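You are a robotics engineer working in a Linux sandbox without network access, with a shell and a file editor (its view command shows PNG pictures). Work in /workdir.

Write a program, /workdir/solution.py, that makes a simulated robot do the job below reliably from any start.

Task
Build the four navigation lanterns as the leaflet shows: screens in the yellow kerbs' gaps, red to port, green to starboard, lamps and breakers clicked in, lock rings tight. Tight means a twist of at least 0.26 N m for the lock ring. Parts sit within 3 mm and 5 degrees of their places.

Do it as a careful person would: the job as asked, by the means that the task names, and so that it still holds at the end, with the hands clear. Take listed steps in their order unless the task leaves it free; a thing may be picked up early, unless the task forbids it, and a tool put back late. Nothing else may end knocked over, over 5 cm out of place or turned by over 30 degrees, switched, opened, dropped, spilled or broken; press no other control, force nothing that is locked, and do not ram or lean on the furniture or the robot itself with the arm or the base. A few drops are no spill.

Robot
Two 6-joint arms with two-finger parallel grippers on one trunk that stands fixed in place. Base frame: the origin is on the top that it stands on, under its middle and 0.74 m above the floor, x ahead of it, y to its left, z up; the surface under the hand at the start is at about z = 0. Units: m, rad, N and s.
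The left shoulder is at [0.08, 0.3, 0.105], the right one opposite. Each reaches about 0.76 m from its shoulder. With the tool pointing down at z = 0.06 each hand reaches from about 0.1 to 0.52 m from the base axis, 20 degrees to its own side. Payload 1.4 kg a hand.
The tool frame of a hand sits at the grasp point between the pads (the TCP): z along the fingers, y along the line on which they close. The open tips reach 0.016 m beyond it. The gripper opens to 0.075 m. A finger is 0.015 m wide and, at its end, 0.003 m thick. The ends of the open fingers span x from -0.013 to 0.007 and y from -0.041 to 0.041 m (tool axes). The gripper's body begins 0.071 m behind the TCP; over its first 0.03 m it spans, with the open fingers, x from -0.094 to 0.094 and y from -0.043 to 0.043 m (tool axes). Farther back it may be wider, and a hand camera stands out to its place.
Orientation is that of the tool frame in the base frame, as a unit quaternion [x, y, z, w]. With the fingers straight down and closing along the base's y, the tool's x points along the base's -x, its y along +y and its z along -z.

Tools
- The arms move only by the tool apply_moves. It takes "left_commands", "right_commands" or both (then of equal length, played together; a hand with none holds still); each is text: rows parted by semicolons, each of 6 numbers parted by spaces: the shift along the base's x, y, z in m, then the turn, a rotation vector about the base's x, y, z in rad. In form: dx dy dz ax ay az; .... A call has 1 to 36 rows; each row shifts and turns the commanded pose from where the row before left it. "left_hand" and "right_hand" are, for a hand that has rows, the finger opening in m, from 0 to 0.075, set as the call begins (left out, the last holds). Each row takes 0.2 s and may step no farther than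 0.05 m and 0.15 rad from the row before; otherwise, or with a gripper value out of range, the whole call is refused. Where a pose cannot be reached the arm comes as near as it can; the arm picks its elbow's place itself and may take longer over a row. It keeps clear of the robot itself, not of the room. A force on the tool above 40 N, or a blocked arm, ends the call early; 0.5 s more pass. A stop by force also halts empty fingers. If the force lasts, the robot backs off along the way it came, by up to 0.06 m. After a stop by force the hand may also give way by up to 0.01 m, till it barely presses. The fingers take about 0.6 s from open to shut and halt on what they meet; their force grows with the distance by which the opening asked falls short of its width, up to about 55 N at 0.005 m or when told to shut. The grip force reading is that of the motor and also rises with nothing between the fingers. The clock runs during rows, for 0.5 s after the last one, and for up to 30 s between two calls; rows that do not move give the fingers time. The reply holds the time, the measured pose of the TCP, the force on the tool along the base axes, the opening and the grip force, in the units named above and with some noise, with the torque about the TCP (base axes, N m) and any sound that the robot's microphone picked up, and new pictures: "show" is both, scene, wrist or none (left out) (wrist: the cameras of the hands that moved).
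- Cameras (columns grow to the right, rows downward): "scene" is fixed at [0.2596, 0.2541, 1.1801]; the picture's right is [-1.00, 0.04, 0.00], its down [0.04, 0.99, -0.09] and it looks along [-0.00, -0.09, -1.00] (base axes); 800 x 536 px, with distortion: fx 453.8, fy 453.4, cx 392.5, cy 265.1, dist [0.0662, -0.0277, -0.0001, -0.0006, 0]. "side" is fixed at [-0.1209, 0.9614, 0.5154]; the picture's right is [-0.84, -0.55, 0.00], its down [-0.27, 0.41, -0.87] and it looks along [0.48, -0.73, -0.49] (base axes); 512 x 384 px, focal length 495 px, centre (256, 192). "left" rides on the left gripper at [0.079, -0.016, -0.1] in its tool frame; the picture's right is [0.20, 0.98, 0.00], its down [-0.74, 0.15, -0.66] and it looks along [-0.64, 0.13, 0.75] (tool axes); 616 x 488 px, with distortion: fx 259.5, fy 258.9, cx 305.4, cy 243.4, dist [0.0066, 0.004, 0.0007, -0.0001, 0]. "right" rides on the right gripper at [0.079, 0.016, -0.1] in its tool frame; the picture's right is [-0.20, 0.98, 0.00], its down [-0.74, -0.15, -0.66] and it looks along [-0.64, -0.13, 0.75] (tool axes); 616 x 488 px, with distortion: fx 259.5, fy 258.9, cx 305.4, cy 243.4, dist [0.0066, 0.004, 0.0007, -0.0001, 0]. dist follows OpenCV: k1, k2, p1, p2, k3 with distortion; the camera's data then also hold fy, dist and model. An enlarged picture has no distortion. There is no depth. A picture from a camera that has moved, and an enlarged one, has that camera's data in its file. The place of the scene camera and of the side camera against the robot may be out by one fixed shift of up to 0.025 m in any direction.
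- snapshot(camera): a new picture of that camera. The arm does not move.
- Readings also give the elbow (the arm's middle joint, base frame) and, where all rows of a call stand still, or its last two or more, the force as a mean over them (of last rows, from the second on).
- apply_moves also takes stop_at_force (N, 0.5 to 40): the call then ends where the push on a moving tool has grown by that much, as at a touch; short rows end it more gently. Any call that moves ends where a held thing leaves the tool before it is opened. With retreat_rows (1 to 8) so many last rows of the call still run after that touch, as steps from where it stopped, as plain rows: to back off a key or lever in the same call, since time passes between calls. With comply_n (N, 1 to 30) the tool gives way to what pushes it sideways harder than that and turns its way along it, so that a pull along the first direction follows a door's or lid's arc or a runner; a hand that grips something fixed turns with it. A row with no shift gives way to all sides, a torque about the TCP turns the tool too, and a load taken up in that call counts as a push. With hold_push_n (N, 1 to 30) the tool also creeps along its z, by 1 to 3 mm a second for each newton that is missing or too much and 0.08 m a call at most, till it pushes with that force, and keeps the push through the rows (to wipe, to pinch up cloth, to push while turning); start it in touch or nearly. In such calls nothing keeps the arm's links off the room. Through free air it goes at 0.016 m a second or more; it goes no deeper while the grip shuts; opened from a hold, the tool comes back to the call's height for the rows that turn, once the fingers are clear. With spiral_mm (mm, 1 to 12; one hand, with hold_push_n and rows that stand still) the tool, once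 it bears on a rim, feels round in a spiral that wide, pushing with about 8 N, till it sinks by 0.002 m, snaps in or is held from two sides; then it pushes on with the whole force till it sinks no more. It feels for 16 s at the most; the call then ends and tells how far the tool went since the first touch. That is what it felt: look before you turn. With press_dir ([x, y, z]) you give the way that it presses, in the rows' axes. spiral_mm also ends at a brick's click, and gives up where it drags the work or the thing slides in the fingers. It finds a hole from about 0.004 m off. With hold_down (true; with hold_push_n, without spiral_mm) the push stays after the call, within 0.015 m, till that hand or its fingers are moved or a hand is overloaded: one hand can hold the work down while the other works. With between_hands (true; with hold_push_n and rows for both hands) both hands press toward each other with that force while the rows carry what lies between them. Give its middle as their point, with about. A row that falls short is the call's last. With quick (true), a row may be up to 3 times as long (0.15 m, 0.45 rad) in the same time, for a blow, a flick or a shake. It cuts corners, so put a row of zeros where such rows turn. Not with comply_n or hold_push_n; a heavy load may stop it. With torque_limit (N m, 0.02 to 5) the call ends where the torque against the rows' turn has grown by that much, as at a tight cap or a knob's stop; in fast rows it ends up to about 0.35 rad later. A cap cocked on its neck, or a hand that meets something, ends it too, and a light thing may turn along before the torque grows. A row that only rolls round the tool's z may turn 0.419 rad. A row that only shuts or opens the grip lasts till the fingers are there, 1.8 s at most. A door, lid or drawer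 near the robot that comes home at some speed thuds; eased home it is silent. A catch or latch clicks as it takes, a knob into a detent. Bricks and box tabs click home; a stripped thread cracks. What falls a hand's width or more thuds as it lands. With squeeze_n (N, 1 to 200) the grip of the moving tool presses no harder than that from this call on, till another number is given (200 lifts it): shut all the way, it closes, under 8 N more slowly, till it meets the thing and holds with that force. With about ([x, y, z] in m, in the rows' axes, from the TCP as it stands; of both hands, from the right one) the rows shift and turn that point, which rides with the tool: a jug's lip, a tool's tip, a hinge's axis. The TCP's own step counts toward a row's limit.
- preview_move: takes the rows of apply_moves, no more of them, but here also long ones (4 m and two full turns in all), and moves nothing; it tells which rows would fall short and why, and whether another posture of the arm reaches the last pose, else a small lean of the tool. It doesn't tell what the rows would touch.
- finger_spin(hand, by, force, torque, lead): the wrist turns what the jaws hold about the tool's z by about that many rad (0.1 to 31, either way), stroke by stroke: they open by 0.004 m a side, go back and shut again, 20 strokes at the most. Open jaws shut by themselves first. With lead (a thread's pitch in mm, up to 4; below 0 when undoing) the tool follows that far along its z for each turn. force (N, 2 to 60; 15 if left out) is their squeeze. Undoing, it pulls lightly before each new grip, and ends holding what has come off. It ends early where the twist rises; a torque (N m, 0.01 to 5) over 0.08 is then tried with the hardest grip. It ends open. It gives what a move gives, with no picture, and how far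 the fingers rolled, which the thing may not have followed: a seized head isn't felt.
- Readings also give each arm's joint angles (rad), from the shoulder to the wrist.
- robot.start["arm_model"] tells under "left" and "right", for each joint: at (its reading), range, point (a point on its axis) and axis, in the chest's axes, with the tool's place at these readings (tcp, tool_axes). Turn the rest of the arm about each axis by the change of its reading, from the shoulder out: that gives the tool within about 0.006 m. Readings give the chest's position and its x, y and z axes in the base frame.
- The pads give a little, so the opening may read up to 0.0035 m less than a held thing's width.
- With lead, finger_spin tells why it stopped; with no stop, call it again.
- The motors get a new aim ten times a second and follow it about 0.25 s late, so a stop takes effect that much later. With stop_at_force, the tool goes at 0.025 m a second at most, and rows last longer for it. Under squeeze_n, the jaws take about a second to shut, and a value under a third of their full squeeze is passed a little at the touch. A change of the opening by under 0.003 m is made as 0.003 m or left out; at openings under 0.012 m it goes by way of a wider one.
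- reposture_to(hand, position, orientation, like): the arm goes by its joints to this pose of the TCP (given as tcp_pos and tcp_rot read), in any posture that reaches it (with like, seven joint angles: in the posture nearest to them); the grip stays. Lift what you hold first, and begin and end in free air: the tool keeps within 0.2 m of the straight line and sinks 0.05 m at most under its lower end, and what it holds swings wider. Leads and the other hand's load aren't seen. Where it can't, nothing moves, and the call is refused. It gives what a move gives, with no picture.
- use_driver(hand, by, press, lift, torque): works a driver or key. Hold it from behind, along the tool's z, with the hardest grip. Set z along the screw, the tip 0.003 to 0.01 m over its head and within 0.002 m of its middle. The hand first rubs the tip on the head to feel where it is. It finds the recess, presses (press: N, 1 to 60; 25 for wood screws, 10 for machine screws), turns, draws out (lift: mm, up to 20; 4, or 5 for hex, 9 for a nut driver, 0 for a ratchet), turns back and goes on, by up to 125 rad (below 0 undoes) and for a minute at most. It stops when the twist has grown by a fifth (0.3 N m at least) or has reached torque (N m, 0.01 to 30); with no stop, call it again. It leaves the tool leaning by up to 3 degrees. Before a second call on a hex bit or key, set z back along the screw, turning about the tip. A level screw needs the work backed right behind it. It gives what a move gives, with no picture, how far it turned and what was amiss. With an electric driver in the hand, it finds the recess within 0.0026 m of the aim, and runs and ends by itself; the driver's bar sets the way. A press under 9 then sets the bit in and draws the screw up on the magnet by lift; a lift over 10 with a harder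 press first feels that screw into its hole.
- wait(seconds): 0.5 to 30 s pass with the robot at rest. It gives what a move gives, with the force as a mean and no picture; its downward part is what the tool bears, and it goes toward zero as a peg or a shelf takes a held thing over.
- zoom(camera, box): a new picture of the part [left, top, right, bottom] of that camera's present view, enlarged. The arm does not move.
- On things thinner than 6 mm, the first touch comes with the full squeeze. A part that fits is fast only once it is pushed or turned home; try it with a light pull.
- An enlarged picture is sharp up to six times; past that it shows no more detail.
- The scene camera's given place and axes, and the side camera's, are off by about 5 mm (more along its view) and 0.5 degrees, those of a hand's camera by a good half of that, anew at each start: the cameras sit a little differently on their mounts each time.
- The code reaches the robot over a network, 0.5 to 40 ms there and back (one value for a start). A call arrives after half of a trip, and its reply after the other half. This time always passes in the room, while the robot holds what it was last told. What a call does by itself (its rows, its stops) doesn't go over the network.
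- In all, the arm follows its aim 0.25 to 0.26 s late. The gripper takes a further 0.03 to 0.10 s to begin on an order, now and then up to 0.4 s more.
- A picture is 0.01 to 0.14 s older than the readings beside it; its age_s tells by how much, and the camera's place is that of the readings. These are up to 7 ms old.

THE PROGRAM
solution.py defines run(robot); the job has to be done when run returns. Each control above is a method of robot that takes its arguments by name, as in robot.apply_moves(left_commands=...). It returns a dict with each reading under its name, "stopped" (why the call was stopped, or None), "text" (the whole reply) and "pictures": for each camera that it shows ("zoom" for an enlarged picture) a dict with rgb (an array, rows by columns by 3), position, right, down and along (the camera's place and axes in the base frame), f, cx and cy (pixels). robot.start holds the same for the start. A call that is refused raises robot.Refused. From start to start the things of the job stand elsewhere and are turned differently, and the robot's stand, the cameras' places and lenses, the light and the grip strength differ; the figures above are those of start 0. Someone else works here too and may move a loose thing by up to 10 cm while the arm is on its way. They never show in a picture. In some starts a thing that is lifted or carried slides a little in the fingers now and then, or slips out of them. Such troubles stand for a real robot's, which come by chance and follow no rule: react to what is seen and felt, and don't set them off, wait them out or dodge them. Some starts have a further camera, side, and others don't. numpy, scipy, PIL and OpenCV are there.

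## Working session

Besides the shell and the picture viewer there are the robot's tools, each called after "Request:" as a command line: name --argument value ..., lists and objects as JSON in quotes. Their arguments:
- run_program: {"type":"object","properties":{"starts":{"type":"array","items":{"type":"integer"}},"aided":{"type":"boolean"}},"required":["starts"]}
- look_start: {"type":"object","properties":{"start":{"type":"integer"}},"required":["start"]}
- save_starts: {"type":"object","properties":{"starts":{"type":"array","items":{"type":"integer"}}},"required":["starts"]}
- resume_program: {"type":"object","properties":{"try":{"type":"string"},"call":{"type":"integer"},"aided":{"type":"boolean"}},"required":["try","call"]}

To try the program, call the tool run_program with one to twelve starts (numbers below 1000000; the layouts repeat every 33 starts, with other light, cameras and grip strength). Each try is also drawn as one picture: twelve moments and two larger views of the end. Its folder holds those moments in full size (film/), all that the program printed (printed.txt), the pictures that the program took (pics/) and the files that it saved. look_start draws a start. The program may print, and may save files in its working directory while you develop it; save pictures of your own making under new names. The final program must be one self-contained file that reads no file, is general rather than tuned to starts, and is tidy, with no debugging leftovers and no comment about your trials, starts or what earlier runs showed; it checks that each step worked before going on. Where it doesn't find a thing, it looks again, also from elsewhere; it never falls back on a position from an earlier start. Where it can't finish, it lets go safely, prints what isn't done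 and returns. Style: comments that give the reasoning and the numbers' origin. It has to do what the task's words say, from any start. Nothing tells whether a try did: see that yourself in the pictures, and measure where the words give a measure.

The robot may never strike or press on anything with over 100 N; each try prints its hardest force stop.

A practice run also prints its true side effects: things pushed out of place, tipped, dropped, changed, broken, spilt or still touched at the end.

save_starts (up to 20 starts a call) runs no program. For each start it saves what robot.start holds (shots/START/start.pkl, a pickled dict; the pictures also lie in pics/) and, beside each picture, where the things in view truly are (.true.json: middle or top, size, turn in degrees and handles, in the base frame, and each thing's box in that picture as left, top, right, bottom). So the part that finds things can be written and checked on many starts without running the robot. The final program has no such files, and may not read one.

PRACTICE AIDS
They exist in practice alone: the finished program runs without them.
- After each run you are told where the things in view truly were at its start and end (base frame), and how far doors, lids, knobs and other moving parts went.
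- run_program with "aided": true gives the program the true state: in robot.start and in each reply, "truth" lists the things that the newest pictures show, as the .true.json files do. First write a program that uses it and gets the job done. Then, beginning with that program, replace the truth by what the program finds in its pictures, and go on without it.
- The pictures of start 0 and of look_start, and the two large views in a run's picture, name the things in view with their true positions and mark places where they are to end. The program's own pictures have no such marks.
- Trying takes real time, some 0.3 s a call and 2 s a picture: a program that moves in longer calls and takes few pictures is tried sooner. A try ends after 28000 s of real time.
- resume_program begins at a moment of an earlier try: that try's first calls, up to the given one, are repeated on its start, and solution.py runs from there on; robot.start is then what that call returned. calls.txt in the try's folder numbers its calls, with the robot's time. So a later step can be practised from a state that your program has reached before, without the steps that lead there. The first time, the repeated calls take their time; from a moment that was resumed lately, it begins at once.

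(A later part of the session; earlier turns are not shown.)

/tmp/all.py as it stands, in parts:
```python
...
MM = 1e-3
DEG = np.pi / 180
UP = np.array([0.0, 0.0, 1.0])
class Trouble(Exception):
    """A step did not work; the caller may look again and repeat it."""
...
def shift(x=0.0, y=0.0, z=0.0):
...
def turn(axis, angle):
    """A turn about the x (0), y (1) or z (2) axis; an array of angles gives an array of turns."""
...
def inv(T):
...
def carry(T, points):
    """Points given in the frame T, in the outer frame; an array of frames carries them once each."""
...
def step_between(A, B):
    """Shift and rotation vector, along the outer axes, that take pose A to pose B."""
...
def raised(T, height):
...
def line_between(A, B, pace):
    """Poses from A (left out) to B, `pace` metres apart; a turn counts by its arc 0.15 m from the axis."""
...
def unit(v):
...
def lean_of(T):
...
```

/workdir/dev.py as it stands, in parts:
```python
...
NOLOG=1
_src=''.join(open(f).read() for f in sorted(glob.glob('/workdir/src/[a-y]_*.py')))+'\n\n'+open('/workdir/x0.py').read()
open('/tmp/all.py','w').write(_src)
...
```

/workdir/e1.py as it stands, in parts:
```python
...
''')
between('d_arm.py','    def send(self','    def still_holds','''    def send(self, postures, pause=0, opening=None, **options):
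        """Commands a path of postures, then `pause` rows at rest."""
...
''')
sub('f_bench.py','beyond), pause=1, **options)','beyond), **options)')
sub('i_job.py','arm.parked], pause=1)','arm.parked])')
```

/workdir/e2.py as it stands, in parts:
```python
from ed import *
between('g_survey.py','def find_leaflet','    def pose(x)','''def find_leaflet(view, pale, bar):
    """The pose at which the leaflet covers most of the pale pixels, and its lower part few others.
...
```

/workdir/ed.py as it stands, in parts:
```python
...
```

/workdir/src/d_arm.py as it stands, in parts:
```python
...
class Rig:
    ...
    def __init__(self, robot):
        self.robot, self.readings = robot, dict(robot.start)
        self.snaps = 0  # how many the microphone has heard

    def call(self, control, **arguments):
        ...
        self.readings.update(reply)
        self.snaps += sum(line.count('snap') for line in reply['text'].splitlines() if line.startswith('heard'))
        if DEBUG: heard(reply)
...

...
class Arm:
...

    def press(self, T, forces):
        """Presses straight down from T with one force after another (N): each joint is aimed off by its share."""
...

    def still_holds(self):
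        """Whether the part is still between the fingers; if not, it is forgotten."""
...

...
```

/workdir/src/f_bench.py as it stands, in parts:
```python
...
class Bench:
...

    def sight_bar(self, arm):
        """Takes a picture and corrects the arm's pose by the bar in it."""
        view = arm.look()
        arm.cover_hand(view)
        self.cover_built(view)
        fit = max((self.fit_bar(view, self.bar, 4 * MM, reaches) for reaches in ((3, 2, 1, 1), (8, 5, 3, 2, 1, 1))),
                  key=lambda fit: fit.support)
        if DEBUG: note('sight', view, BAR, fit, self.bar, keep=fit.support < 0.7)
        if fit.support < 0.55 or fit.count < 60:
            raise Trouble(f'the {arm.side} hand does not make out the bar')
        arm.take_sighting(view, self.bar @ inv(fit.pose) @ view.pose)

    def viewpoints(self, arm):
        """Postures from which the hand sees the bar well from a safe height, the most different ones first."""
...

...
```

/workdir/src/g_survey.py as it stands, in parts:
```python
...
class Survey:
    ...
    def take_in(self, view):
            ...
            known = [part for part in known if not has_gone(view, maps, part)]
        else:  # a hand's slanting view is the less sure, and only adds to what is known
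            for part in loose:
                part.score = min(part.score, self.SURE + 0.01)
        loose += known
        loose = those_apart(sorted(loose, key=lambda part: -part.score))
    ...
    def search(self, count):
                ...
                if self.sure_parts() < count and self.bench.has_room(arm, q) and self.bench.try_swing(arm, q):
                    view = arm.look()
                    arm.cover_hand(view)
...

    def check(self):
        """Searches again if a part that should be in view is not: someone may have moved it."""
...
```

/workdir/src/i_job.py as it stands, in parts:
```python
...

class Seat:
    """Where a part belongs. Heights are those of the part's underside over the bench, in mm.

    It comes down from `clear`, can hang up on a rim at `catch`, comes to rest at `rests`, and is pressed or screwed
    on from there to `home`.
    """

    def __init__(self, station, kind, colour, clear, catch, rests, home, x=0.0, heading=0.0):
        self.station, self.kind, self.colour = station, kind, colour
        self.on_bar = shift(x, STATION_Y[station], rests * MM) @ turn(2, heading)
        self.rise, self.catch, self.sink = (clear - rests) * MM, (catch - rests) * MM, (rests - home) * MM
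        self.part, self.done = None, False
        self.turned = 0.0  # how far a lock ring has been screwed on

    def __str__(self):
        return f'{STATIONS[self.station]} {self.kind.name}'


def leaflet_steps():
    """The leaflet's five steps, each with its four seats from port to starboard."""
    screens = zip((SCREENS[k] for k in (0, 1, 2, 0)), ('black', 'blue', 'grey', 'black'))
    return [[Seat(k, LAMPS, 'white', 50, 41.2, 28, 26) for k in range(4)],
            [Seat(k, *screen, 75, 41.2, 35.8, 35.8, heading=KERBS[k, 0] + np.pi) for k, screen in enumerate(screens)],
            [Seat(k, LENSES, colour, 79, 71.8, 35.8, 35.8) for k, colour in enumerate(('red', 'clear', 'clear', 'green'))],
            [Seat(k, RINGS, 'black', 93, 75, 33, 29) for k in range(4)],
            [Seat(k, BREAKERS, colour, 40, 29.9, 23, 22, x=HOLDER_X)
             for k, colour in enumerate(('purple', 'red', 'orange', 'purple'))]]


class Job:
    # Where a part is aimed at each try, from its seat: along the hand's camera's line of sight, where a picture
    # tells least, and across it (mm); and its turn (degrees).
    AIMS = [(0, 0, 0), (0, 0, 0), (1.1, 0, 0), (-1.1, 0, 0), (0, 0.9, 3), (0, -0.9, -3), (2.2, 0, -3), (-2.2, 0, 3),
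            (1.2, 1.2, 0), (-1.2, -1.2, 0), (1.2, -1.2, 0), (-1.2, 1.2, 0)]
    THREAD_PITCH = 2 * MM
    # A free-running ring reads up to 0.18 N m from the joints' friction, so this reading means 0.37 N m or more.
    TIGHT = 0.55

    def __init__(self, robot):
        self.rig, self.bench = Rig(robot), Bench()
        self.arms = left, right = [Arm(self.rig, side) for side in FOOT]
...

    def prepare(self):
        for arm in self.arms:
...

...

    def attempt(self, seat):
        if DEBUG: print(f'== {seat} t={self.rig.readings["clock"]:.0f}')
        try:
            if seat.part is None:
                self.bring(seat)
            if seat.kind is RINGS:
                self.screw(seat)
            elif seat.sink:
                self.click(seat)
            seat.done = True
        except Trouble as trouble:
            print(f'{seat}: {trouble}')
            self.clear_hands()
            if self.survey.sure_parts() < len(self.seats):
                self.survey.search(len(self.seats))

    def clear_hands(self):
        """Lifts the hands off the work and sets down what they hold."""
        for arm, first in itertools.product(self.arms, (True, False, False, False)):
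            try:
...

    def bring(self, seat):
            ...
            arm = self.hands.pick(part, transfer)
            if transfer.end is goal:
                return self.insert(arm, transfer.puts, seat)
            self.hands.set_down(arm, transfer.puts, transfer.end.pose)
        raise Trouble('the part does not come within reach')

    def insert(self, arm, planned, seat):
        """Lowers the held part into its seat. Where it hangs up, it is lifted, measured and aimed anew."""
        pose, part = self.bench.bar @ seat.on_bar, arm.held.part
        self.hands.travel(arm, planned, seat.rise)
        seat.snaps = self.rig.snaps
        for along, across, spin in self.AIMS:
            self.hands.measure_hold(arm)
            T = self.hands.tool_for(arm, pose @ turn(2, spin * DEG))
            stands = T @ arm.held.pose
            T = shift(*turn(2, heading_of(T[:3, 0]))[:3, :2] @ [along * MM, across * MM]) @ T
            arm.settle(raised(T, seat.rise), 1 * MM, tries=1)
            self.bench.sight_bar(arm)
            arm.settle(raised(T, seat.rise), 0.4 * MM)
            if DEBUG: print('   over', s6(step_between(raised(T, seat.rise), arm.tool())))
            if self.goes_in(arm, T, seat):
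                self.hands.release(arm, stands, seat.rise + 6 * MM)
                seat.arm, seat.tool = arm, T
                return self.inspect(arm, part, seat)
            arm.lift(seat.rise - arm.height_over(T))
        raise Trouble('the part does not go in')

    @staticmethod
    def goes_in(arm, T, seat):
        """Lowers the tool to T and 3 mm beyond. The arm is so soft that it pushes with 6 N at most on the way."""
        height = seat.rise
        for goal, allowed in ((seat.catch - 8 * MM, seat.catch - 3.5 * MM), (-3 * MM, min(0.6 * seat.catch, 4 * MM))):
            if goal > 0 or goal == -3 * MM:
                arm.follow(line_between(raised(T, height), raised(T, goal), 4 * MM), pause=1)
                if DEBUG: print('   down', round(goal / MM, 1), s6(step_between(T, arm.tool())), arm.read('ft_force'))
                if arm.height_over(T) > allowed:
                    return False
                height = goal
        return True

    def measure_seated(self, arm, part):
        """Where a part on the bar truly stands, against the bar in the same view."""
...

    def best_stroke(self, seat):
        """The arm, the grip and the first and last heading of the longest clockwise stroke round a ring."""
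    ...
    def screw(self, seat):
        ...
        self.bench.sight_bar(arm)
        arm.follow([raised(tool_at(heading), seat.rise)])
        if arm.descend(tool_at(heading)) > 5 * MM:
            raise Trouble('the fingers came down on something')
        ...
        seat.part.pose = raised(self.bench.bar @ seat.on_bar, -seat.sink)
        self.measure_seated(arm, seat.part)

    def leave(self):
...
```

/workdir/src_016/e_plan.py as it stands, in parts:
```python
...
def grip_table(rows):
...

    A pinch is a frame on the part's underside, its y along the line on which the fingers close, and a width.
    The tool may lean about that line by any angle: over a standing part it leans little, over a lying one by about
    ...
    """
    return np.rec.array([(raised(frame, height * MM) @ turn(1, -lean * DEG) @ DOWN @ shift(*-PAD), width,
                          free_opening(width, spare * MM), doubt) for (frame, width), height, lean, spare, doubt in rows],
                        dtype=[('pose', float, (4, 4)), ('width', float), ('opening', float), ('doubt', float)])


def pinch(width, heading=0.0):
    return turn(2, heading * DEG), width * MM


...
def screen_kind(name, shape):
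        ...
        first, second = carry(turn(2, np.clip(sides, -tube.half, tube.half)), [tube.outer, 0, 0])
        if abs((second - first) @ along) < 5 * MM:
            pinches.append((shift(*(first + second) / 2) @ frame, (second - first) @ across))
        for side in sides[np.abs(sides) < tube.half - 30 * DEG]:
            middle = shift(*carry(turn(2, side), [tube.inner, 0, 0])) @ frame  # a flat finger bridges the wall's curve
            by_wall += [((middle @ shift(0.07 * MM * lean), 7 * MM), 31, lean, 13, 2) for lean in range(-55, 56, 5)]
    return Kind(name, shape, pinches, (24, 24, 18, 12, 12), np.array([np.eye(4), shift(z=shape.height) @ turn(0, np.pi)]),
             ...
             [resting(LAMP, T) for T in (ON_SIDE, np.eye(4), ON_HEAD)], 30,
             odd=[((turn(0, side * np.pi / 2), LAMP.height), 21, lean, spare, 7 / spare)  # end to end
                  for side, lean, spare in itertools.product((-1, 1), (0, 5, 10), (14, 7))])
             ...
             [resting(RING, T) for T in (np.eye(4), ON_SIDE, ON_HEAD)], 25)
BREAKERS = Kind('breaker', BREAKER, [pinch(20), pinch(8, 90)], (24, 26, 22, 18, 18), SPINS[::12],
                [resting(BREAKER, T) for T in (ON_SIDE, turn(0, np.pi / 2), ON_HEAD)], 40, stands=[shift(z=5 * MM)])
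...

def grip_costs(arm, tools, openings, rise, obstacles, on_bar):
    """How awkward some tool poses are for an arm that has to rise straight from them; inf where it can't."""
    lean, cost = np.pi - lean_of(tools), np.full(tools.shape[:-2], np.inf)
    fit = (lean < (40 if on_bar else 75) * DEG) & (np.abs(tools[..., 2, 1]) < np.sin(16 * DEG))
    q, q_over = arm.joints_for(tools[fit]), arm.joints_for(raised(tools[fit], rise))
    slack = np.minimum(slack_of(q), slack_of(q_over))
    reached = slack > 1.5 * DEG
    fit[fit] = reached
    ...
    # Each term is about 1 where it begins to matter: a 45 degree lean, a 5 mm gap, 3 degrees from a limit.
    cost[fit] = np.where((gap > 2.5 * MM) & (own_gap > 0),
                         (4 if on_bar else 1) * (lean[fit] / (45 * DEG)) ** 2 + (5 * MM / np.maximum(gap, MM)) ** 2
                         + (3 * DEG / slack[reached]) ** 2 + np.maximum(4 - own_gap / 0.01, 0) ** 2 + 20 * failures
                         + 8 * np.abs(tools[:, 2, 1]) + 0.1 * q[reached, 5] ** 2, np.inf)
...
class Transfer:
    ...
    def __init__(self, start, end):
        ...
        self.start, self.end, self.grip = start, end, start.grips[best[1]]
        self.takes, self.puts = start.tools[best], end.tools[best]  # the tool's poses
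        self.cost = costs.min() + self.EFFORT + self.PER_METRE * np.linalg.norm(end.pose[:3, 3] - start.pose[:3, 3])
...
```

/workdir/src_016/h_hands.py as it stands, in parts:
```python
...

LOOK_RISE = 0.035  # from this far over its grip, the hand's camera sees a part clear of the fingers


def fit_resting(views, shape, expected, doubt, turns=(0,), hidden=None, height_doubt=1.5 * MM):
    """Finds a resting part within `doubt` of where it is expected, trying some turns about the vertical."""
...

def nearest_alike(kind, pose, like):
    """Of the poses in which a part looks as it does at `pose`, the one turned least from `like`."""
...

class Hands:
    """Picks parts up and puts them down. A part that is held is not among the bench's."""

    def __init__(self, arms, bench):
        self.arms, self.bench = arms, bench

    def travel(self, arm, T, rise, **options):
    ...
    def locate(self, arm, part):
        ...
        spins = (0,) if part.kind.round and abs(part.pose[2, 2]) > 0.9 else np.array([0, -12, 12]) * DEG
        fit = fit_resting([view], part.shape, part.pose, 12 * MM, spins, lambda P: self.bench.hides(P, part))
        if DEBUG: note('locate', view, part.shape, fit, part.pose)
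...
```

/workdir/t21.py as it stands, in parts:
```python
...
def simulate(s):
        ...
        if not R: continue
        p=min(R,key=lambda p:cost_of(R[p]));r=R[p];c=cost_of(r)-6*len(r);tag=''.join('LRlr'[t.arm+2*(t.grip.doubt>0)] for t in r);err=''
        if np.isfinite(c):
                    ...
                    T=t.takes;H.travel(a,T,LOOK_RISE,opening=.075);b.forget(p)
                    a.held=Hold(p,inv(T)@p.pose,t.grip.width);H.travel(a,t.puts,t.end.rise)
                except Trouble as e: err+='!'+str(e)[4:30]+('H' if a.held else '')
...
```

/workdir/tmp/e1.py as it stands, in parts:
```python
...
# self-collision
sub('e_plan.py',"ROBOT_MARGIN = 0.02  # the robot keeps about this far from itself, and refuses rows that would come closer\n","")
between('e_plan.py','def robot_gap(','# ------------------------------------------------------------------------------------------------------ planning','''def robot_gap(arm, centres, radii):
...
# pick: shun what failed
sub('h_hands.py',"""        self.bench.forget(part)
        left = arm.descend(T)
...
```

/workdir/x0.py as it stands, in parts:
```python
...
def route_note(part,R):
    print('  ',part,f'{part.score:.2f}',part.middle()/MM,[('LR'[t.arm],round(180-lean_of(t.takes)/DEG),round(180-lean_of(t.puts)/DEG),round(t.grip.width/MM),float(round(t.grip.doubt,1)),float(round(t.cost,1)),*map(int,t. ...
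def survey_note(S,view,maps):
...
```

View /workdir/tmp/m.jpg

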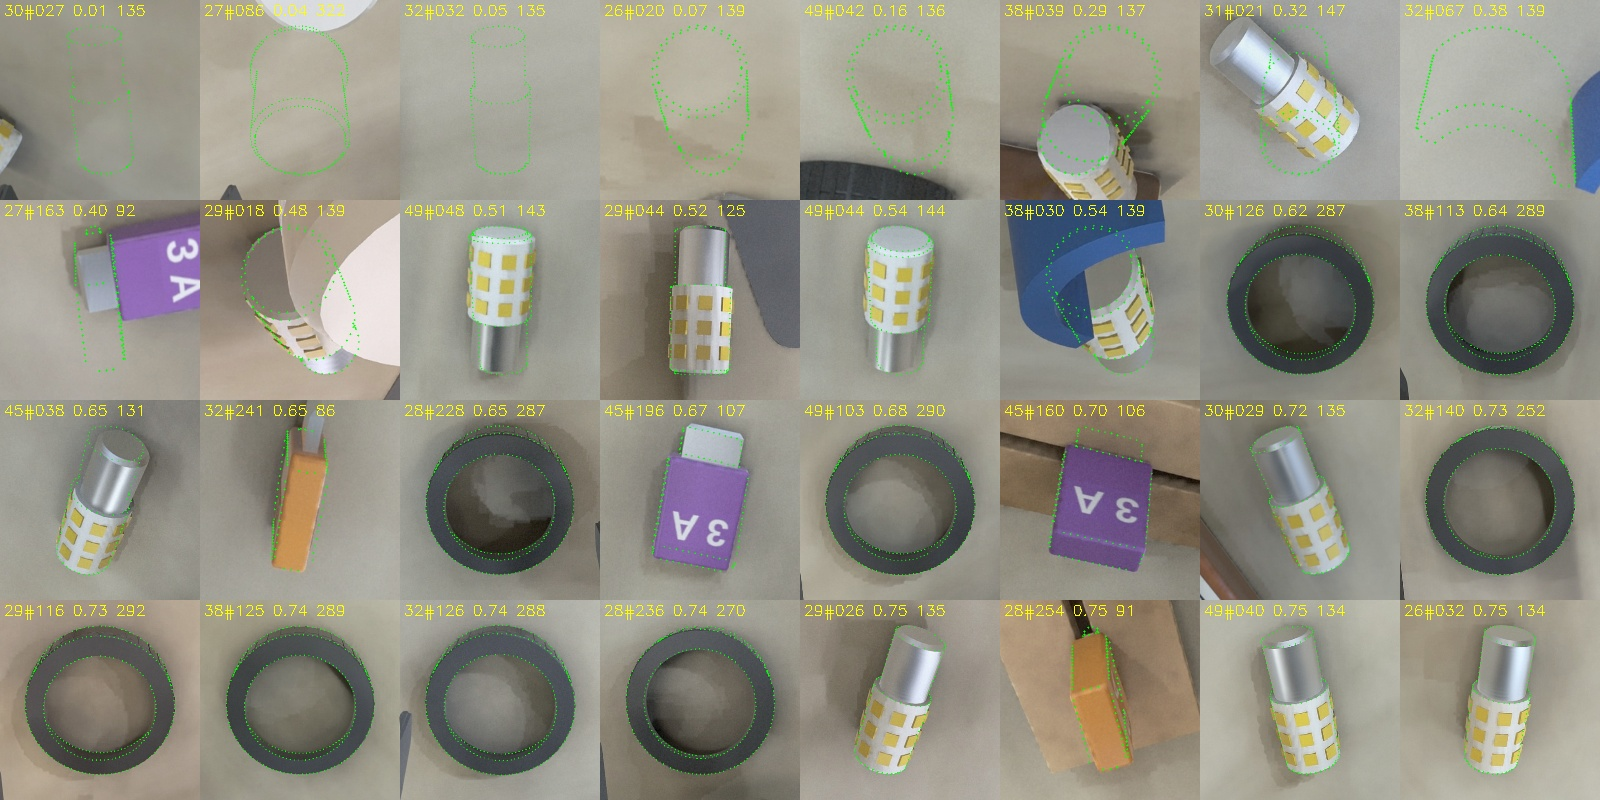

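```bash
cd /workdir && cat > e5.py <<'EOF'
from ed import *
# ---- arm: pushing with a force vector
between('d_arm.py','    def press(self','    def still_holds','''    def push(self, poses, forces):
        """Pushes with one force (N, a vector) after another from some poses: each joint is aimed off by its share."""
        q = self.joints_for(np.array(poses))
        levers = (forward(q[..., None, :] + 1e-5 * np.eye(6)) - forward(q)[..., None, :, :])[..., :3, 3] / 1e-5
        self.send(q + self.lead + (levers * np.array(forces)[:, None]).sum(axis=-1) / JOINT_STIFFNESS)

''')
sub('d_arm.py',"        self.snaps = 0  # how many the microphone has heard","        self.snapped = False  # whether the microphone has heard a part click home")
sub('d_arm.py',"        self.snaps += sum(line.count('snap') for line in reply['text'].splitlines() if line.startswith('heard'))",
 "        self.snapped |= any(line.startswith('heard') and 'snap' in line for line in reply['text'].splitlines())")
# ---- plan
sub('e_plan.py','''    return np.rec.array([(raised(frame, height * MM) @ turn(1, -lean * DEG) @ DOWN @ shift(*-PAD), width,
                          free_opening(width, spare * MM), doubt) for (frame, width), height, lean, spare, doubt in rows],
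''','''    return np.rec.array([(raised(frame, height * MM) @ turn(1, -lean * DEG) @ DOWN @ shift(*-PAD), width,
                          free_opening(width, spare * MM), doubt + more)
                         for (frame, width, doubt), height, lean, spare, more in rows],
''')
sub('e_plan.py',"A pinch is a frame on the part's underside, its y along the line on which the fingers close, and a width.","A pinch is a frame on the part's underside, its y along the line on which the fingers close, a width and a doubt.")
sub('e_plan.py','''def pinch(width, heading=0.0):
    return turn(2, heading * DEG), width * MM
''','''def pinch(width, heading=0.0, doubt=0.0):
    return turn(2, heading * DEG), width * MM, doubt
''')
sub('e_plan.py','''        if abs((second - first) @ along) < 5 * MM:
            pinches.append((shift(*(first + second) / 2) @ frame, (second - first) @ across))
''','''        skew = abs((second - first) @ along)
        if skew < 5 * MM:  # the more skew they are, the sooner a pad slides off the wall's end
            pinches.append((shift(*(first + second) / 2) @ frame, (second - first) @ across, skew / (4 * MM)))
''')
sub('e_plan.py',"@ shift(0.07 * MM * lean), 7 * MM), 31, lean, 13, 2)","@ shift(0.07 * MM * lean), 7 * MM, 2), 31, lean, 13, 0)")
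sub('e_plan.py',"LAMP.height), 21, lean, spare","LAMP.height, 0), 21, lean, spare")
sub('e_plan.py',"[pinch(20), pinch(8, 90)]","[pinch(20), pinch(8, 90, 0.2)]")
sub('e_plan.py',"(lean < (40 if on_bar else 75) * DEG)","(lean < (51 if on_bar else 75) * DEG)")
# ---- bench
between('f_bench.py','    def sight_bar','    def viewpoints','''    def sight_bar(self, arm):
        """Takes a picture and corrects the arm's pose by the bar, if enough of that is in view."""
        view = arm.look()
        arm.cover_hand(view)
        self.cover_built(view)
        fit = self.fit_bar(view, self.bar, 4 * MM, (3, 2, 1, 1))
        if fit.support < 0.8:
            fit = max(fit, self.fit_bar(view, self.bar, 4 * MM, (8, 5, 3, 2, 1, 1)), key=lambda fit: fit.support)
        if DEBUG: note('sight', view, BAR, fit, self.bar, keep=fit.support < 0.7)
        if fit.support > 0.55 and fit.count > 60:
            arm.take_sighting(view, self.bar @ inv(fit.pose) @ view.pose)

''')
# ---- survey
sub('g_survey.py','''        else:  # a hand's slanting view is the less sure, and only adds to what is known
            for part in loose:
                part.score = min(part.score, self.SURE + 0.01)
''','''        else:  # beyond 0.25 m a hand's slanting view is the less sure, and only adds to what is known
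            for part in loose:
                if np.linalg.norm(part.middle() - view.pose[:3, 3]) > 0.25:
                    part.score = min(part.score, self.SURE + 0.01)
''')
between('g_survey.py','                    view = arm.look()','    def check','''                    self.look_with(arm)

    def look_with(self, arm):
        view = arm.look()
        arm.cover_hand(view)
        far = np.linalg.norm(view.on_level(view.pixels()) - view.pose[:3, 3], axis=-1) > 0.45
        view.covered[far] = 1  # farther off than this, a breaker is under ten pixels wide
        self.take_in(view)

''')
# ---- hands
between('h_hands.py','def fit_resting','def nearest_alike','''def fit_resting(view, shape, expected, turns, hidden):
    """Finds a resting part within 12 mm of where it is expected, trying some turns about the vertical."""
    middle = shift(*carry(expected, shape.middle))
    tries = [middle @ turn(2, angle) @ inv(middle) @ expected for angle in turns]
    _, pixels, T = max(((*best_shift(view, shape, T, 12 * MM, hidden), T) for T in tries), key=lambda one: one[0])
    T, fits = slid(view, T, pixels, middle[:3, 3]), []
    for farther in np.array([0, -5, 5]) * MM:  # away from the bar, the hand's height may be a few millimetres off
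        start = shift(*farther * unit(middle[:3, 3] - view.pose[:3, 3])) @ T
        fits.append(fit_pose([view], shape, start, shift(*carry(T, shape.middle)),
                             [5 * MM, 5 * MM, 1.5 * MM, 0.3 * DEG, 0.3 * DEG, 10 * DEG], CLOSE_REACHES, hidden, T))
        if fits[-1].support > GOOD_FIT:
            break
    return max(fits, key=lambda fit: fit.support)


''')
sub('h_hands.py',"clear of the fingers\n","""clear of the fingers
CLOSE_REACHES = np.array([3, 2, 1, 0.6, 0.5]) * MM
GOOD_FIT, POOR_FIT = 0.7, 0.46  # in a close view a right fit mostly finds 0.8 of the edges, a wrong one under 0.4
""")
sub('h_hands.py','''    def __init__(self, arms, bench):
        self.arms, self.bench = arms, bench
''','''    def __init__(self, arms, bench, survey):
        self.arms, self.bench, self.survey = arms, bench, survey
''')
between('h_hands.py','        fit = fit_resting([view]',None,'''        fit = fit_resting(view, part.shape, part.pose, spins, lambda P: self.bench.hides(P, part))
        if DEBUG: note('locate', view, part.shape, fit, part.pose)
        if fit.support < POOR_FIT or fit.count < 25:
            self.bench.forget(part)
            self.survey.look_with(arm)
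            raise Trouble(f'the {part} is not where it was')
        part.pose = nearest_alike(part.kind, fit.pose, part.pose)

    def pick(self, part, transfer):
        arm = self.arms[transfer.arm]
        grip = inv(part.pose) @ transfer.takes
        self.travel(arm, transfer.takes, LOOK_RISE, opening=FULLY_OPEN)
        self.locate(arm, part)
        T = part.pose @ grip
        arm.shunned.append(T)  # till the grip has worked
        self.grasp(arm, part, T, LOOK_RISE, transfer.grip.width, transfer.grip.opening)
        arm.lift(LOOK_RISE)
        arm.shunned.pop()
        return arm

    def grasp(self, arm, part, T, rise, width, opening):
        """Comes down to the tool pose T and shuts the fingers on a part."""
        self.bench.forget(part)
        left = arm.descend(T, rise, opening=opening)
        if DEBUG: print('   at grip', s6(step_between(T, arm.tool())))
        if left > 5 * MM:
            raise Trouble(f'the fingers came down on something at the {part}')
        found = arm.set_fingers(0, part.kind.squeeze)
        if DEBUG: print(f'   gripped {found / MM:.1f} of {width / MM:.1f}', arm.read('finger_force'))
        if not width - 5 * MM < found < width + 3 * MM:
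            arm.set_fingers(free_opening(max(width, found)))
            raise Trouble(f'the fingers missed the {part}')
        pose = inv(arm.tool()) @ part.pose
        pose[1, 3] = (inv(T) @ part.pose)[1, 3]  # the fingers centre what they take
        arm.held, part.built = Hold(part, pose, found), False

    def measure_hold(self, arm):
        """Corrects the held part's pose in the fingers by a close picture; it may have slid and turned there."""
        hold = arm.held
        if not arm.still_holds():
            raise Trouble(f'the {hold.part} slipped out of the fingers')
        view = arm.look(padded(hold.shape, arm.tool() @ hold.pose, 1.3))
        to_tool, pads, expected = inv(view.tool), view.tool @ shift(*PAD), view.tool @ hold.pose

        def hidden(P):
            return in_fingers(carry(to_tool, P), view.opening, 0.7 * MM) | self.bench.hides(P)

        def fit_from(start):
            return fit_pose([view], hold.shape, start, pads, [2 * MM, 0.5 * MM, 2 * MM, 1 * DEG, 4 * DEG, 3 * DEG],
                            CLOSE_REACHES, hidden)

        best = fit_from(expected)
        merit = best.support + 0.05
        for angle in (0, -12, 12, -25, 25):
            if best.support < GOOD_FIT + 0.1 * (angle == 0):
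                T = pads @ turn(1, angle * DEG) @ inv(pads) @ expected
                fit = fit_from(slid(view, T, best_shift(view, hold.shape, T, 12 * MM, hidden)[1], pads[:3, 3], False))
                if fit.support - 0.15 * (angle != 0) > merit:  # a turn is rare, and needs clear evidence
                    best, merit = fit, fit.support - 0.15 * (angle != 0)
        if DEBUG: note('hold', view, hold.shape, best, expected, hidden, frame=pads)
        if best.support > 0.35:
            hold.pose = to_tool @ best.pose

    def tool_for(self, arm, pose):
        """The tool's pose, close to its present turn, that puts the held part at `pose`."""
        return nearest_alike(arm.held.part.kind, pose, arm.tool() @ arm.held.pose) @ inv(arm.held.pose)

    def carry_over(self, arm, poses, rise, on_bar, extra=0.0):
        """Takes the held part over the handiest of some poses, each with an `extra` cost; gives that pose."""
        for _ in range(4):
            tools = poses @ inv(arm.held.pose)
            costs = extra + grip_costs(arm, tools, free_opening(arm.held.width, 7 * MM), rise, self.bench.obstacles(),
                                       on_bar, lenient=True)
            best = np.unravel_index(costs.argmin(), costs.shape)
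            if not np.isfinite(costs[best]):
                break
            try:
                self.travel(arm, tools[best], rise)
                return poses[best]
            except NoWay as trouble:
                print(trouble)
        raise Trouble(f'the {arm.held.part} is not held in a way that lets it be put there')

    def release(self, arm, pose, rise):
        """Lets go of a part that has come to rest. The load comes off first, or the soft arm would spring down."""
        part = arm.held.part
        arm.follow([arm.tool()])
        arm.set_fingers(free_opening(arm.held.width))
        arm.held, part.pose, part.score = None, pose, 1.0
        self.bench.parts.append(part)
        arm.lift(rise)

    def set_down(self, arm, poses, extra=0.0):
        """Stands the held part on the bench in the handiest of some poses."""
        pose = self.carry_over(arm, poses, LOOK_RISE, False, extra)
        self.measure_hold(arm)
        T = self.tool_for(arm, pose)
        left = arm.descend(raised(T, -2 * MM), LOOK_RISE)
        if DEBUG: print('   set down', s6(step_between(T, arm.tool())))
        if left > 10 * MM:
            arm.shunned.append(T)
            raise Trouble(f'something lies where the {arm.held.part} was to go')
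        self.release(arm, T @ arm.held.pose, LOOK_RISE)

    def put_aside(self, arm):
        """Sets the held part down wherever the arm best can: at rest if it may be, else just as it is held."""
        hold, kind = arm.held, arm.held.part.kind
        rests = kind.rests + [resting(hold.shape, DOWN @ hold.pose)]
        poses = np.array(self.bench.free_spots(hold.part, arm))[:, None, None] @ SPINS[:, None] @ np.array(rests)
        order = 0.1 * np.arange(len(poses))[:, None, None]
        self.set_down(arm, poses, np.r_[[4 - 4 * rest[2, 2] for rest in kind.rests], 15] + order)
''')
sub('e_plan.py','def grip_costs(arm, tools, openings, rise, obstacles, on_bar):\n    """How awkward some tool poses are for an arm that has to rise straight from them; inf where it can\'t."""',
 'def grip_costs(arm, tools, openings, rise, obstacles, on_bar, lenient=False):\n    """How awkward some tool poses are for an arm that has to rise straight from them; inf where it can\'t.\n\n    A plan keeps margins; `lenient` lets a grip that has come out a little different use them up.\n    """')
sub('e_plan.py',"(lean < (51 if on_bar else 75) * DEG) & (np.abs(tools[..., 2, 1]) < np.sin(16 * DEG))","(lean < ((51 if on_bar else 75) + 8 * lenient) * DEG) & (np.abs(tools[..., 2, 1]) < 0.28 + 0.1 * lenient)")
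sub('e_plan.py',"reached = slack > 1.5 * DEG","reached = slack > (0.1 if lenient else 1.2) * DEG")
sub('e_plan.py',"(gap > 2.5 * MM) & (own_gap > 0)","(gap > (-3 if lenient else 2.5) * MM) & (own_gap > 0)")
sub('e_plan.py',"(5 * MM / np.maximum(gap, MM)) ** 2\n","(5 * MM / np.maximum(gap, MM / 2)) ** 2\n")
sub('e_plan.py',"self.takes, self.puts = start.tools[best], end.tools[best]  # the tool's poses","self.takes = start.tools[best]  # the tool's pose")
sub('/workdir/x0.py',"round(180-lean_of(t.puts)/DEG)","round(180-lean_of(t.end.tools[t.arm,(t.start.costs+t.end.costs)[t.arm].argmin()])/DEG)")
sub('/workdir/t21.py',"H.travel(a,t.puts,t.end.rise)","H.carry_over(a,t.end.pose@p.kind.symmetries,t.end.rise,t.end.on_bar)")
sub('/workdir/t21.py',"'LRlr'[t.arm+2*(t.grip.doubt>0)]","'LRlr'[t.arm+2*(t.grip.doubt>.3)]")
EOF
python e5.py && python - <<'EOF'
from dev import *
for xy in((.34,.135),(.34,.045),(.28,.135),(.34,-.13)):
    q=inverse(shift(xy[0]-.06,xy[1]-.3,.06)@DOWN)
    J=((forward(q+1e-5*np.eye(6))-forward(q))[:,:3,3]/1e-5).T
    R=turn(2,-q[0])[:3,:3];C=R@J@np.diag(1/JOINT_STIFFNESS)@J.T@R.T
    print(q/DEG,'C mm/N',(C*1000).ravel(),'K',np.linalg.inv(C*1000).ravel())
EOF
```

```text
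[-27.0  21.4  93.9  64.7  -0.0  27.0] C mm/N [ 2.6  0.0  0.7  0.0  2.1 -0.1  0.7 -0.1  1.7] K [ 0.4 -0.0 -0.2 -0.0  0.5  0.0 -0.2  0.0  0.6]
[-38.2  32.4  77.6  70.0  -0.0  38.2] C mm/N [ 2.4  0.1  0.7  0.1  2.6 -0.1  0.7 -0.1  2.2] K [ 0.5 -0.0 -0.1 -0.0  0.4  0.0 -0.1  0.0  0.5]
[-32.0  10.4 108.2  61.4  -0.0  32.0] C mm/N [ 2.7  0.0  0.7  0.0  1.7 -0.1  0.7 -0.1  1.4] K [ 0.4 -0.0 -0.2 -0.0  0.6  0.0 -0.2  0.0  0.8]
[-53.0   nan   nan   nan  -0.0  53.0] C mm/N [nan nan nan nan nan nan nan nan nan] K [nan nan nan nan nan nan nan nan nan]
```

```bash
cd /workdir && cat > e6.py <<'EOF'
from ed import *
between('i_job.py','class Seat:','    def prepare','''class Seat:
    """Where a part belongs. Heights are those of the part's underside over the bench, in mm.

    It comes down from `clear`, can hang up on some `rims`, comes to rest at `rests`, and is pressed or screwed on from
    there to `home`. It passes the first rim best a little `aside`, along its own x.
    """

    def __init__(self, station, kind, colour, clear, rims, rests, home, x=0.0, heading=0.0, aside=0.0):
        self.station, self.kind, self.colour = station, kind, colour
        self.on_bar = shift(x, STATION_Y[station], rests * MM) @ turn(2, heading)
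        self.rise, self.sink, self.aside = (clear - rests) * MM, (rests - home) * MM, aside * MM
        self.rims = (np.array(rims) - rests) * MM
        self.part, self.snapped, self.done = None, False, False
        self.turned = 0.0  # how far a lock ring has been screwed on

    def __str__(self):
        return f'{STATIONS[self.station]} {self.kind.name}'


def leaflet_steps():
    """The leaflet's five steps, each with its four seats from port to starboard."""
    stations, facing = range(4), KERBS[:, 0] + np.pi
    return [[Seat(k, LAMPS, 'white', 50, [41.2], 28, 26) for k in stations],
            [Seat(k, SCREENS[sort], colour, 75, [41.2], 35.8, 35.8, heading=facing[k])
             for k, sort, colour in zip(stations, (0, 1, 2, 0), ('black', 'blue', 'grey', 'black'))],
            # A lens has most play round a screen when it is aimed toward the screen's middle.
            [Seat(k, LENSES, colour, 79, [71.8, 41.2], 35.8, 35.8, heading=facing[k], aside=aside)
             for k, colour, aside in zip(stations, ('red', 'clear', 'clear', 'green'), (0.4, 4, 0.6, 0.4))],
            [Seat(k, RINGS, 'black', 93, [75], 33, 29) for k in stations],
            [Seat(k, BREAKERS, colour, 40, [29.9], 23, 22, x=HOLDER_X)
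             for k, colour in enumerate(('purple', 'red', 'orange', 'purple'))]]


class Job:
    # Each try is aimed this far along the hand's camera's line of sight, where a picture tells least.
    AIMS = np.array([0, 0, 2, -2, 0, 0]) * MM
    THREAD_PITCH = 2 * MM
    # A free-running ring reads up to 0.18 N m from the joints' friction, so this reading means 0.37 N m or more.
    TIGHT = 0.55

    def __init__(self, robot):
        self.rig, self.bench = Rig(robot), Bench()
        self.arms = left, right = [Arm(self.rig, side) for side in FOOT]
        left.other, right.other = right, left
        self.survey = Survey(self.rig, self.bench, self.arms)
        self.hands = Hands(self.arms, self.bench, self.survey)
        self.steps = leaflet_steps()
        self.seats = [seat for step in self.steps for seat in step]

''')
between('i_job.py','    def attempt(self','    def clear_hands','''    def attempt(self, seat):
        if DEBUG: print(f'== {seat} t={self.rig.readings["clock"]:.0f} cpu={time.process_time():.0f}')
        self.rig.snapped = seat.snapped
        try:
            if seat.part is None:
                self.bring(seat)
            if seat.kind is RINGS:
                self.screw(seat)
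            elif seat.sink:
                self.click(seat)
            seat.done = True
        except Trouble as trouble:
            print(f'{seat}: {trouble}')
            seat.snapped = self.rig.snapped
            self.clear_hands()
            if self.survey.sure_parts() < len(self.seats):
                self.survey.search(len(self.seats))

''')
between('i_job.py','            if transfer.end is goal:','    def best_stroke','''            if transfer.end is goal:
                return self.insert(arm, seat)
            self.hands.set_down(arm, transfer.end.pose @ part.kind.symmetries)
        raise Trouble('the part does not come within reach')

    def insert(self, arm, seat):
        """Puts the held part into its seat. Where that fails, it is lifted, measured and aimed anew."""
        pose, part, spin = self.bench.bar @ seat.on_bar, arm.held.part, 0.0
        self.hands.carry_over(arm, pose @ part.kind.symmetries, seat.rise, True)
        for along in self.AIMS:
            self.hands.measure_hold(arm)
            T = self.hands.tool_for(arm, pose @ turn(2, spin))
            T = shift(*along * unit(T[:2, 0])) @ T
            if DEBUG: T = shift(*test_offset(seat)) @ T
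            T = self.lower(arm, T, seat)
            if T is not None and self.held_in_seat(arm, pose):
                width, seat.arm, seat.tool = arm.held.width, arm, T
                self.hands.release(arm, nearest_alike(part.kind, pose, T @ arm.held.pose), seat.rise)
                part.built = True
                if self.sits(arm, part):
                    seat.part = part
                    return
                self.hands.grasp(arm, part, T, seat.rise, width, free_opening(width))
            arm.lift(seat.rise + pose[2, 3] - (arm.tool() @ arm.held.pose)[2, 3])
        raise Trouble('the part does not go in')

    def lower(self, arm, T, seat):
        """Lowers the held part past each rim toward the tool pose T. Gives the pose it ends at, or None."""
        pose = self.bench.bar @ seat.on_bar
        aside = shift(*seat.aside * pose[:2, 0])
        at = aside @ raised(T, seat.rise)
        arm.settle(at, 1 * MM, tries=1)
        self.bench.sight_bar(arm)
        arm.settle(at, 0.4 * MM)
        if DEBUG: print('   over', s6(step_between(at, arm.tool())))
        for rim in [*seat.rims, 2 * MM]:
            # 5 mm beyond a rim the soft arm pushes with under 3 N, too little to tip a part in the fingers.
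            goal = aside @ raised(T, rim - 5 * MM)
            middle = raised(goal, (at[2, 3] - goal[2, 3]) / 2)
            arm.follow(line_between(at, middle, 4 * MM) + line_between(middle, goal, 4 * MM), pause=1)
            if DEBUG: print('   down', round(rim / MM - 5, 1), s6(step_between(T, arm.tool())))
            if arm.height_over(goal) > 2.2 * MM and arm.height_over(T) > 2.7 * MM:
                if not self.feel_way(arm, goal, 3.5 * DEG * (seat.kind in SCREENS)):
                    return None
                T = shift(*(arm.tool() @ inv(goal))[:2, 3] * 0 + arm.tool()[:2, 3] - goal[:2, 3]) @ T if rim < 0.02 else T
            at, aside = goal, np.eye(4)
        return T if arm.height_over(T) < 3.2 * MM else None

    @staticmethod
    def feel_way(arm, T, twist):
        """Slides a part that hangs on a rim over T round and round, pressing lightly, until it drops in.

        The sideways push grows so slowly that the spiral's turns lie closer together than the seat is wide.
        """
        T = raised(T, arm.height_over(T))
        axis = shift(*(T @ arm.held.pose)[:3, 3])
        for first in np.arange(0, 20, 2):
            turns = first + np.arange(1, 17) / 8
            twists = axis @ turn(2, twist * np.sin(2 * np.pi * turns * 1.6)) @ inv(axis) @ T
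            push = (1.2 + 0.15 * turns) * np.exp(2j * np.pi * turns)
            arm.push([*twists, T, T], [*np.c_[push.real, push.imag, np.full(16, -1.7)], -2.5 * UP, -3.5 * UP])
            if DEBUG: print('   feel', first, s6(step_between(T, arm.tool())))
            if arm.height_over(T) < -2.5 * MM:
                return True
        return False

    def held_in_seat(self, arm, pose):
        """Whether the part has gone down with the tool; on a rim it may have slid or tipped in the fingers instead."""
        self.hands.measure_hold(arm)
        stands = arm.tool() @ arm.held.pose
        if DEBUG: print('   in seat', s6(step_between(nearest_alike(arm.held.part.kind, pose, stands), stands)))
        return carry(stands, arm.held.shape.middle)[2] - carry(pose, arm.held.shape.middle)[2] < 3.5 * MM

    def sits(self, arm, part):
        """Whether a part on the bar is seen in its place. If it is seen elsewhere nearby, its pose is corrected."""
        for _ in range(2):
            view = arm.look(padded(part.shape, part.pose, 1.3))
            arm.cover_hand(view)
            hidden = lambda P: self.bench.hides(P, part)
            fits = [fit_pose([view], part.shape, raised(part.pose, height), shift(*part.middle()),
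                             [1.5 * MM, 1.5 * MM, 3 * MM, 2 * DEG, 2 * DEG, 6 * DEG], CLOSE_REACHES, hidden, part.pose)
                    for height in (0, 5 * MM)]
            fit = max(fits, key=lambda fit: fit.support + 0.05 * (fit is fits[0]))
            if DEBUG: note('seated', view, part.shape, fit, part.pose, hidden, more=[round(f.support, 2) for f in fits])
            moved = np.linalg.norm(carry(fit.pose, part.shape.middle) - part.middle())
            spin = 0 if part.kind.round else step_between(part.pose, fit.pose)[5]
            if fit.support > POOR_FIT and moved < 3.2 * MM and abs(spin) < (4 if part.kind in SCREENS else 10) * DEG:
                return True
            self.bench.sight_bar(arm)
        return False

    def click(self, seat):
        """Presses a lamp or a breaker home with the shut fingers' tips, harder and harder until it snaps."""
        arm, part = seat.arm, seat.part
        top = carry(self.bench.bar @ seat.on_bar, [0, 0, part.shape.height])
        T = tips_on(seat.tool, top)
        if not 5 * MM < arm.height_over(T) < 0.05 or np.linalg.norm(arm.tool()[:2, 3] - T[:2, 3]) > 0.03:
            self.hands.travel(arm, T, 0.02)
            self.bench.sight_bar(arm)
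        arm.set_fingers(0, 20)
        arm.settle(raised(T, 8 * MM), 0.6 * MM)
        arm.follow([raised(T, 5 * MM), raised(T, 2 * MM), T])
        force = 0
        # They snap at 16 to 26 N, and the robot stops by itself at 40 N. Tips that sink far have slid off.
        while not self.rig.snapped and force < 60 and arm.read('ft_force')[2] < 32 and arm.height_over(T) > -9 * MM:
            force, before = max(force + 4, 12), force
            arm.push([T] * 4, -np.outer(np.linspace(before, force, 5)[1:], UP))
            if DEBUG: print('   press', force, s6(step_between(T, arm.tool())), arm.read('ft_force'))
        arm.push([T] * 4, -np.outer(np.linspace(force, 0, 5)[1:], UP))
        arm.lift(0.02)
        if not self.rig.snapped:
            raise Trouble('the part does not click in')
        part.pose = raised(part.pose, -seat.sink)

''')
sub('i_job.py',"T = shift(*(arm.tool() @ inv(goal))[:2, 3] * 0 + arm.tool()[:2, 3] - goal[:2, 3]) @ T if rim < 0.02 else T","if rim < 0.02:  # this rim guides the part right into its seat\n                    T = shift(*arm.tool()[:2, 3] - goal[:2, 3]) @ T")
sub('i_job.py',"""        arm.follow([raised(tool_at(heading), seat.rise)])
        if arm.descend(tool_at(heading)) > 5 * MM:""","""        if arm.descend(tool_at(heading), seat.rise) > 5 * MM:""")
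sub('i_job.py',"""        self.measure_seated(arm, seat.part)
""","""        self.sits(arm, seat.part)
""")
sub('h_hands.py','class Hands:','''def tips_on(tool, point):
    """The pose, turned like `tool`, at which the shut fingers' lowest edge, or their flat end, is on a point."""
    ends = np.array([(FINGER_FRONT, 0, FINGER[0, 0]), (FINGER[0, 1], 0, FINGER[0, 0])])
    heights = carry(tool, ends)[:, 2]
    touching = ends[heights.argmin()] if np.ptp(heights) > MM else ends.mean(axis=0)
    return shift(*point - carry(tool, touching)) @ tool


class Hands:''')
EOF
python e6.py && cat >> x0.py <<'EOF'
OFFSET=[np.zeros(2)]
def test_offset(seat): return OFFSET[0]
EOF
cat > x6.py <<'EOF'
def run(robot):
    job=Job(robot);job.prepare();rng=np.random.default_rng(1)
    def insert(arm,seat):
        pose,part=job.bench.bar@seat.on_bar,arm.held.part
        job.hands.carry_over(arm,pose@part.kind.symmetries,seat.rise,True)
        for k in range(7):
            job.hands.measure_hold(arm)
            a=k*2*np.pi/6+.4;off=(k>0)*(1.7,2.6)[k%2]*MM*np.array([np.cos(a),np.sin(a)]);sp=(k>0)*(seat.kind in SCREENS)*rng.uniform(-3,3)
            T=job.hands.tool_for(arm,pose@turn(2,sp*DEG));print('TRY',seat,off/MM,round(sp,1))
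            R=job.lower(arm,shift(*off)@T,seat)
            print('RESULT',None if R is None else s6(step_between(T,R)))
            job.held_in_seat(arm,pose)
            arm.lift(seat.rise+pose[2,3]-(arm.tool()@arm.held.pose)[2,3])
        Job.insert(job,arm,seat)
    job.insert=insert
    for seat in (job.steps[4][0],job.steps[0][1],job.steps[1][1],job.steps[2][1],job.steps[1][3],job.steps[2][3]): job.attempt(seat)
    print('SUM cpu',time.process_time(),job.rig.readings['clock'])
EOF
python build.py x0.py x6.py
```

```text
(no output)
```

Request:
run_program --starts '[24,25]'

```text
start 24: the program ran to its end; ended at 1572 s after 874 calls; force stops 0; side effects: none; picture: runs/018_start24/film.png
truly, at the start (base frame, m): wide light screen middle [0.419, 0.002, 0.018], turned 35.0 degrees; red lantern lens middle [0.303, -0.629, 0.025], turned -42.0 degrees; narrow light screen middle [0.098, 0.1, 0.018], turned 117.0 degrees; clear lantern lens middle [0.551, -0.552, 0.025], turned 77.0 degrees; medium light screen middle [0.416, -0.172, 0.018], turned 103.0 degrees; clear lantern lens middle [0.355, -0.405, 0.025], turned 119.0 degrees; wide light screen middle [0.301, 0.289, 0.018], turned -169.0 degrees; green lantern lens middle [0.432, -0.315, 0.025], turned 102.0 degrees; lantern lamp middle [0.165, 0.104, 0.009], turned 103.0 degrees; lock ring middle [0.432, 0.083, 0.007], turned -32.0 degrees; three amp blade breaker middle [0.156, -0.459, 0.022], turned -119.0 degrees; lantern lamp middle [0.493, 0.262, 0.009], turned 168.0 degrees; lock ring middle [0.449, 0.423, 0.007], turned -36.0 degrees; ten amp blade breaker middle [0.2, -0.38, 0.022], turned -119.0 degrees; lantern lamp middle [0.169, -0.184, 0.009], turned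 -153.0 degrees; lock ring middle [0.377, 0.251, 0.007], turned -130.0 degrees
truly, at the end (base frame, m): wide light screen middle [0.333, -0.283, 0.054], turned 124.0 degrees; red lantern lens middle [0.303, -0.629, 0.025], turned -42.0 degrees; narrow light screen middle [0.324, -0.105, 0.054], turned -180.0 degrees; clear lantern lens middle [0.551, -0.552, 0.025], turned 77.0 degrees; medium light screen middle [0.416, -0.172, 0.018], turned 103.0 degrees; clear lantern lens middle [0.334, -0.106, 0.061], turned 132.0 degrees; wide light screen middle [0.301, 0.289, 0.018], turned -169.0 degrees; green lantern lens middle [0.335, -0.287, 0.061], turned 134.0 degrees; lantern lamp middle [0.334, -0.105, 0.049], turned 162.0 degrees; lock ring middle [0.432, 0.083, 0.007], turned -32.0 degrees; three amp blade breaker middle [0.278, -0.015, 0.039], turned -91.0 degrees; lantern lamp middle [0.493, 0.262, 0.009], turned 168.0 degrees; lock ring middle [0.449, 0.423, 0.007], turned -36.0 degrees; ten amp blade breaker middle [0.199, -0.38, 0.022], turned -119.0 degrees; lantern lamp middle [0.169, -0.184, 0.009], turned -153.0 degrees; lock ring middle [0.377, 0.251, 0.007], turned -130.0 degrees
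SUM cpu 58.525352067 1572.1

start 25: the program ran to its end; ended at 1795 s after 943 calls; force stops 0; side effects: none; picture: runs/018_start25/film.png
truly, at the start (base frame, m): wide light screen middle [0.396, 0.294, 0.018], turned -82.0 degrees; red lantern lens middle [0.437, -0.256, 0.025], turned -99.0 degrees; narrow light screen middle [0.411, 0.118, 0.018], turned -158.0 degrees; clear lantern lens middle [0.179, -0.086, 0.025], turned 174.0 degrees; medium light screen middle [0.541, 0.218, 0.018], turned 82.0 degrees; clear lantern lens middle [0.051, -0.459, 0.025], turned 96.0 degrees; wide light screen middle [0.334, 0.064, 0.018], turned 43.0 degrees; green lantern lens middle [0.433, -0.38, 0.025], turned -135.0 degrees; lantern lamp middle [0.203, -0.011, 0.009], turned -108.0 degrees; lock ring middle [0.429, -0.051, 0.007], turned -37.0 degrees; three amp blade breaker middle [0.308, -0.521, 0.022], turned -103.0 degrees; lantern lamp middle [0.436, 0.059, 0.009], turned -82.0 degrees; lock ring middle [0.407, 0.204, 0.007], turned -28.0 degrees; ten amp blade breaker middle [0.329, -0.433, 0.022], turned -103.0 degrees; lantern lamp middle [0.32, 0.132, 0.009], turned -99.0 degrees; lock ring middle [0.178, 0.34, 0.007], turned 151.0 degrees
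truly, at the end (base frame, m): wide light screen middle [0.396, 0.294, 0.018], turned -82.0 degrees; red lantern lens middle [0.437, -0.256, 0.025], turned -99.0 degrees; narrow light screen middle [0.324, -0.105, 0.054], turned 180.0 degrees; clear lantern lens middle [0.335, -0.105, 0.061], turned 112.0 degrees; medium light screen middle [0.541, 0.218, 0.018], turned 82.0 degrees; clear lantern lens middle [0.051, -0.459, 0.025], turned 96.0 degrees; wide light screen middle [0.332, -0.283, 0.054], turned 124.0 degrees; green lantern lens middle [0.334, -0.285, 0.061], turned -88.0 degrees; lantern lamp middle [0.334, -0.105, 0.049], turned -132.0 degrees; lock ring middle [0.429, -0.051, 0.007], turned -37.0 degrees; three amp blade breaker middle [0.308, -0.521, 0.022], turned -103.0 degrees; lantern lamp middle [0.436, 0.059, 0.009], turned -82.0 degrees; lock ring middle [0.407, 0.204, 0.007], turned -28.0 degrees; ten amp blade breaker middle [0.328, -0.433, 0.022], turned -103.0 degrees; lantern lamp middle [0.32, 0.132, 0.009], turned -99.0 degrees; lock ring middle [0.178, 0.34, 0.007], turned 151.0 degrees
SUM cpu 101.483434875 1794.5
```

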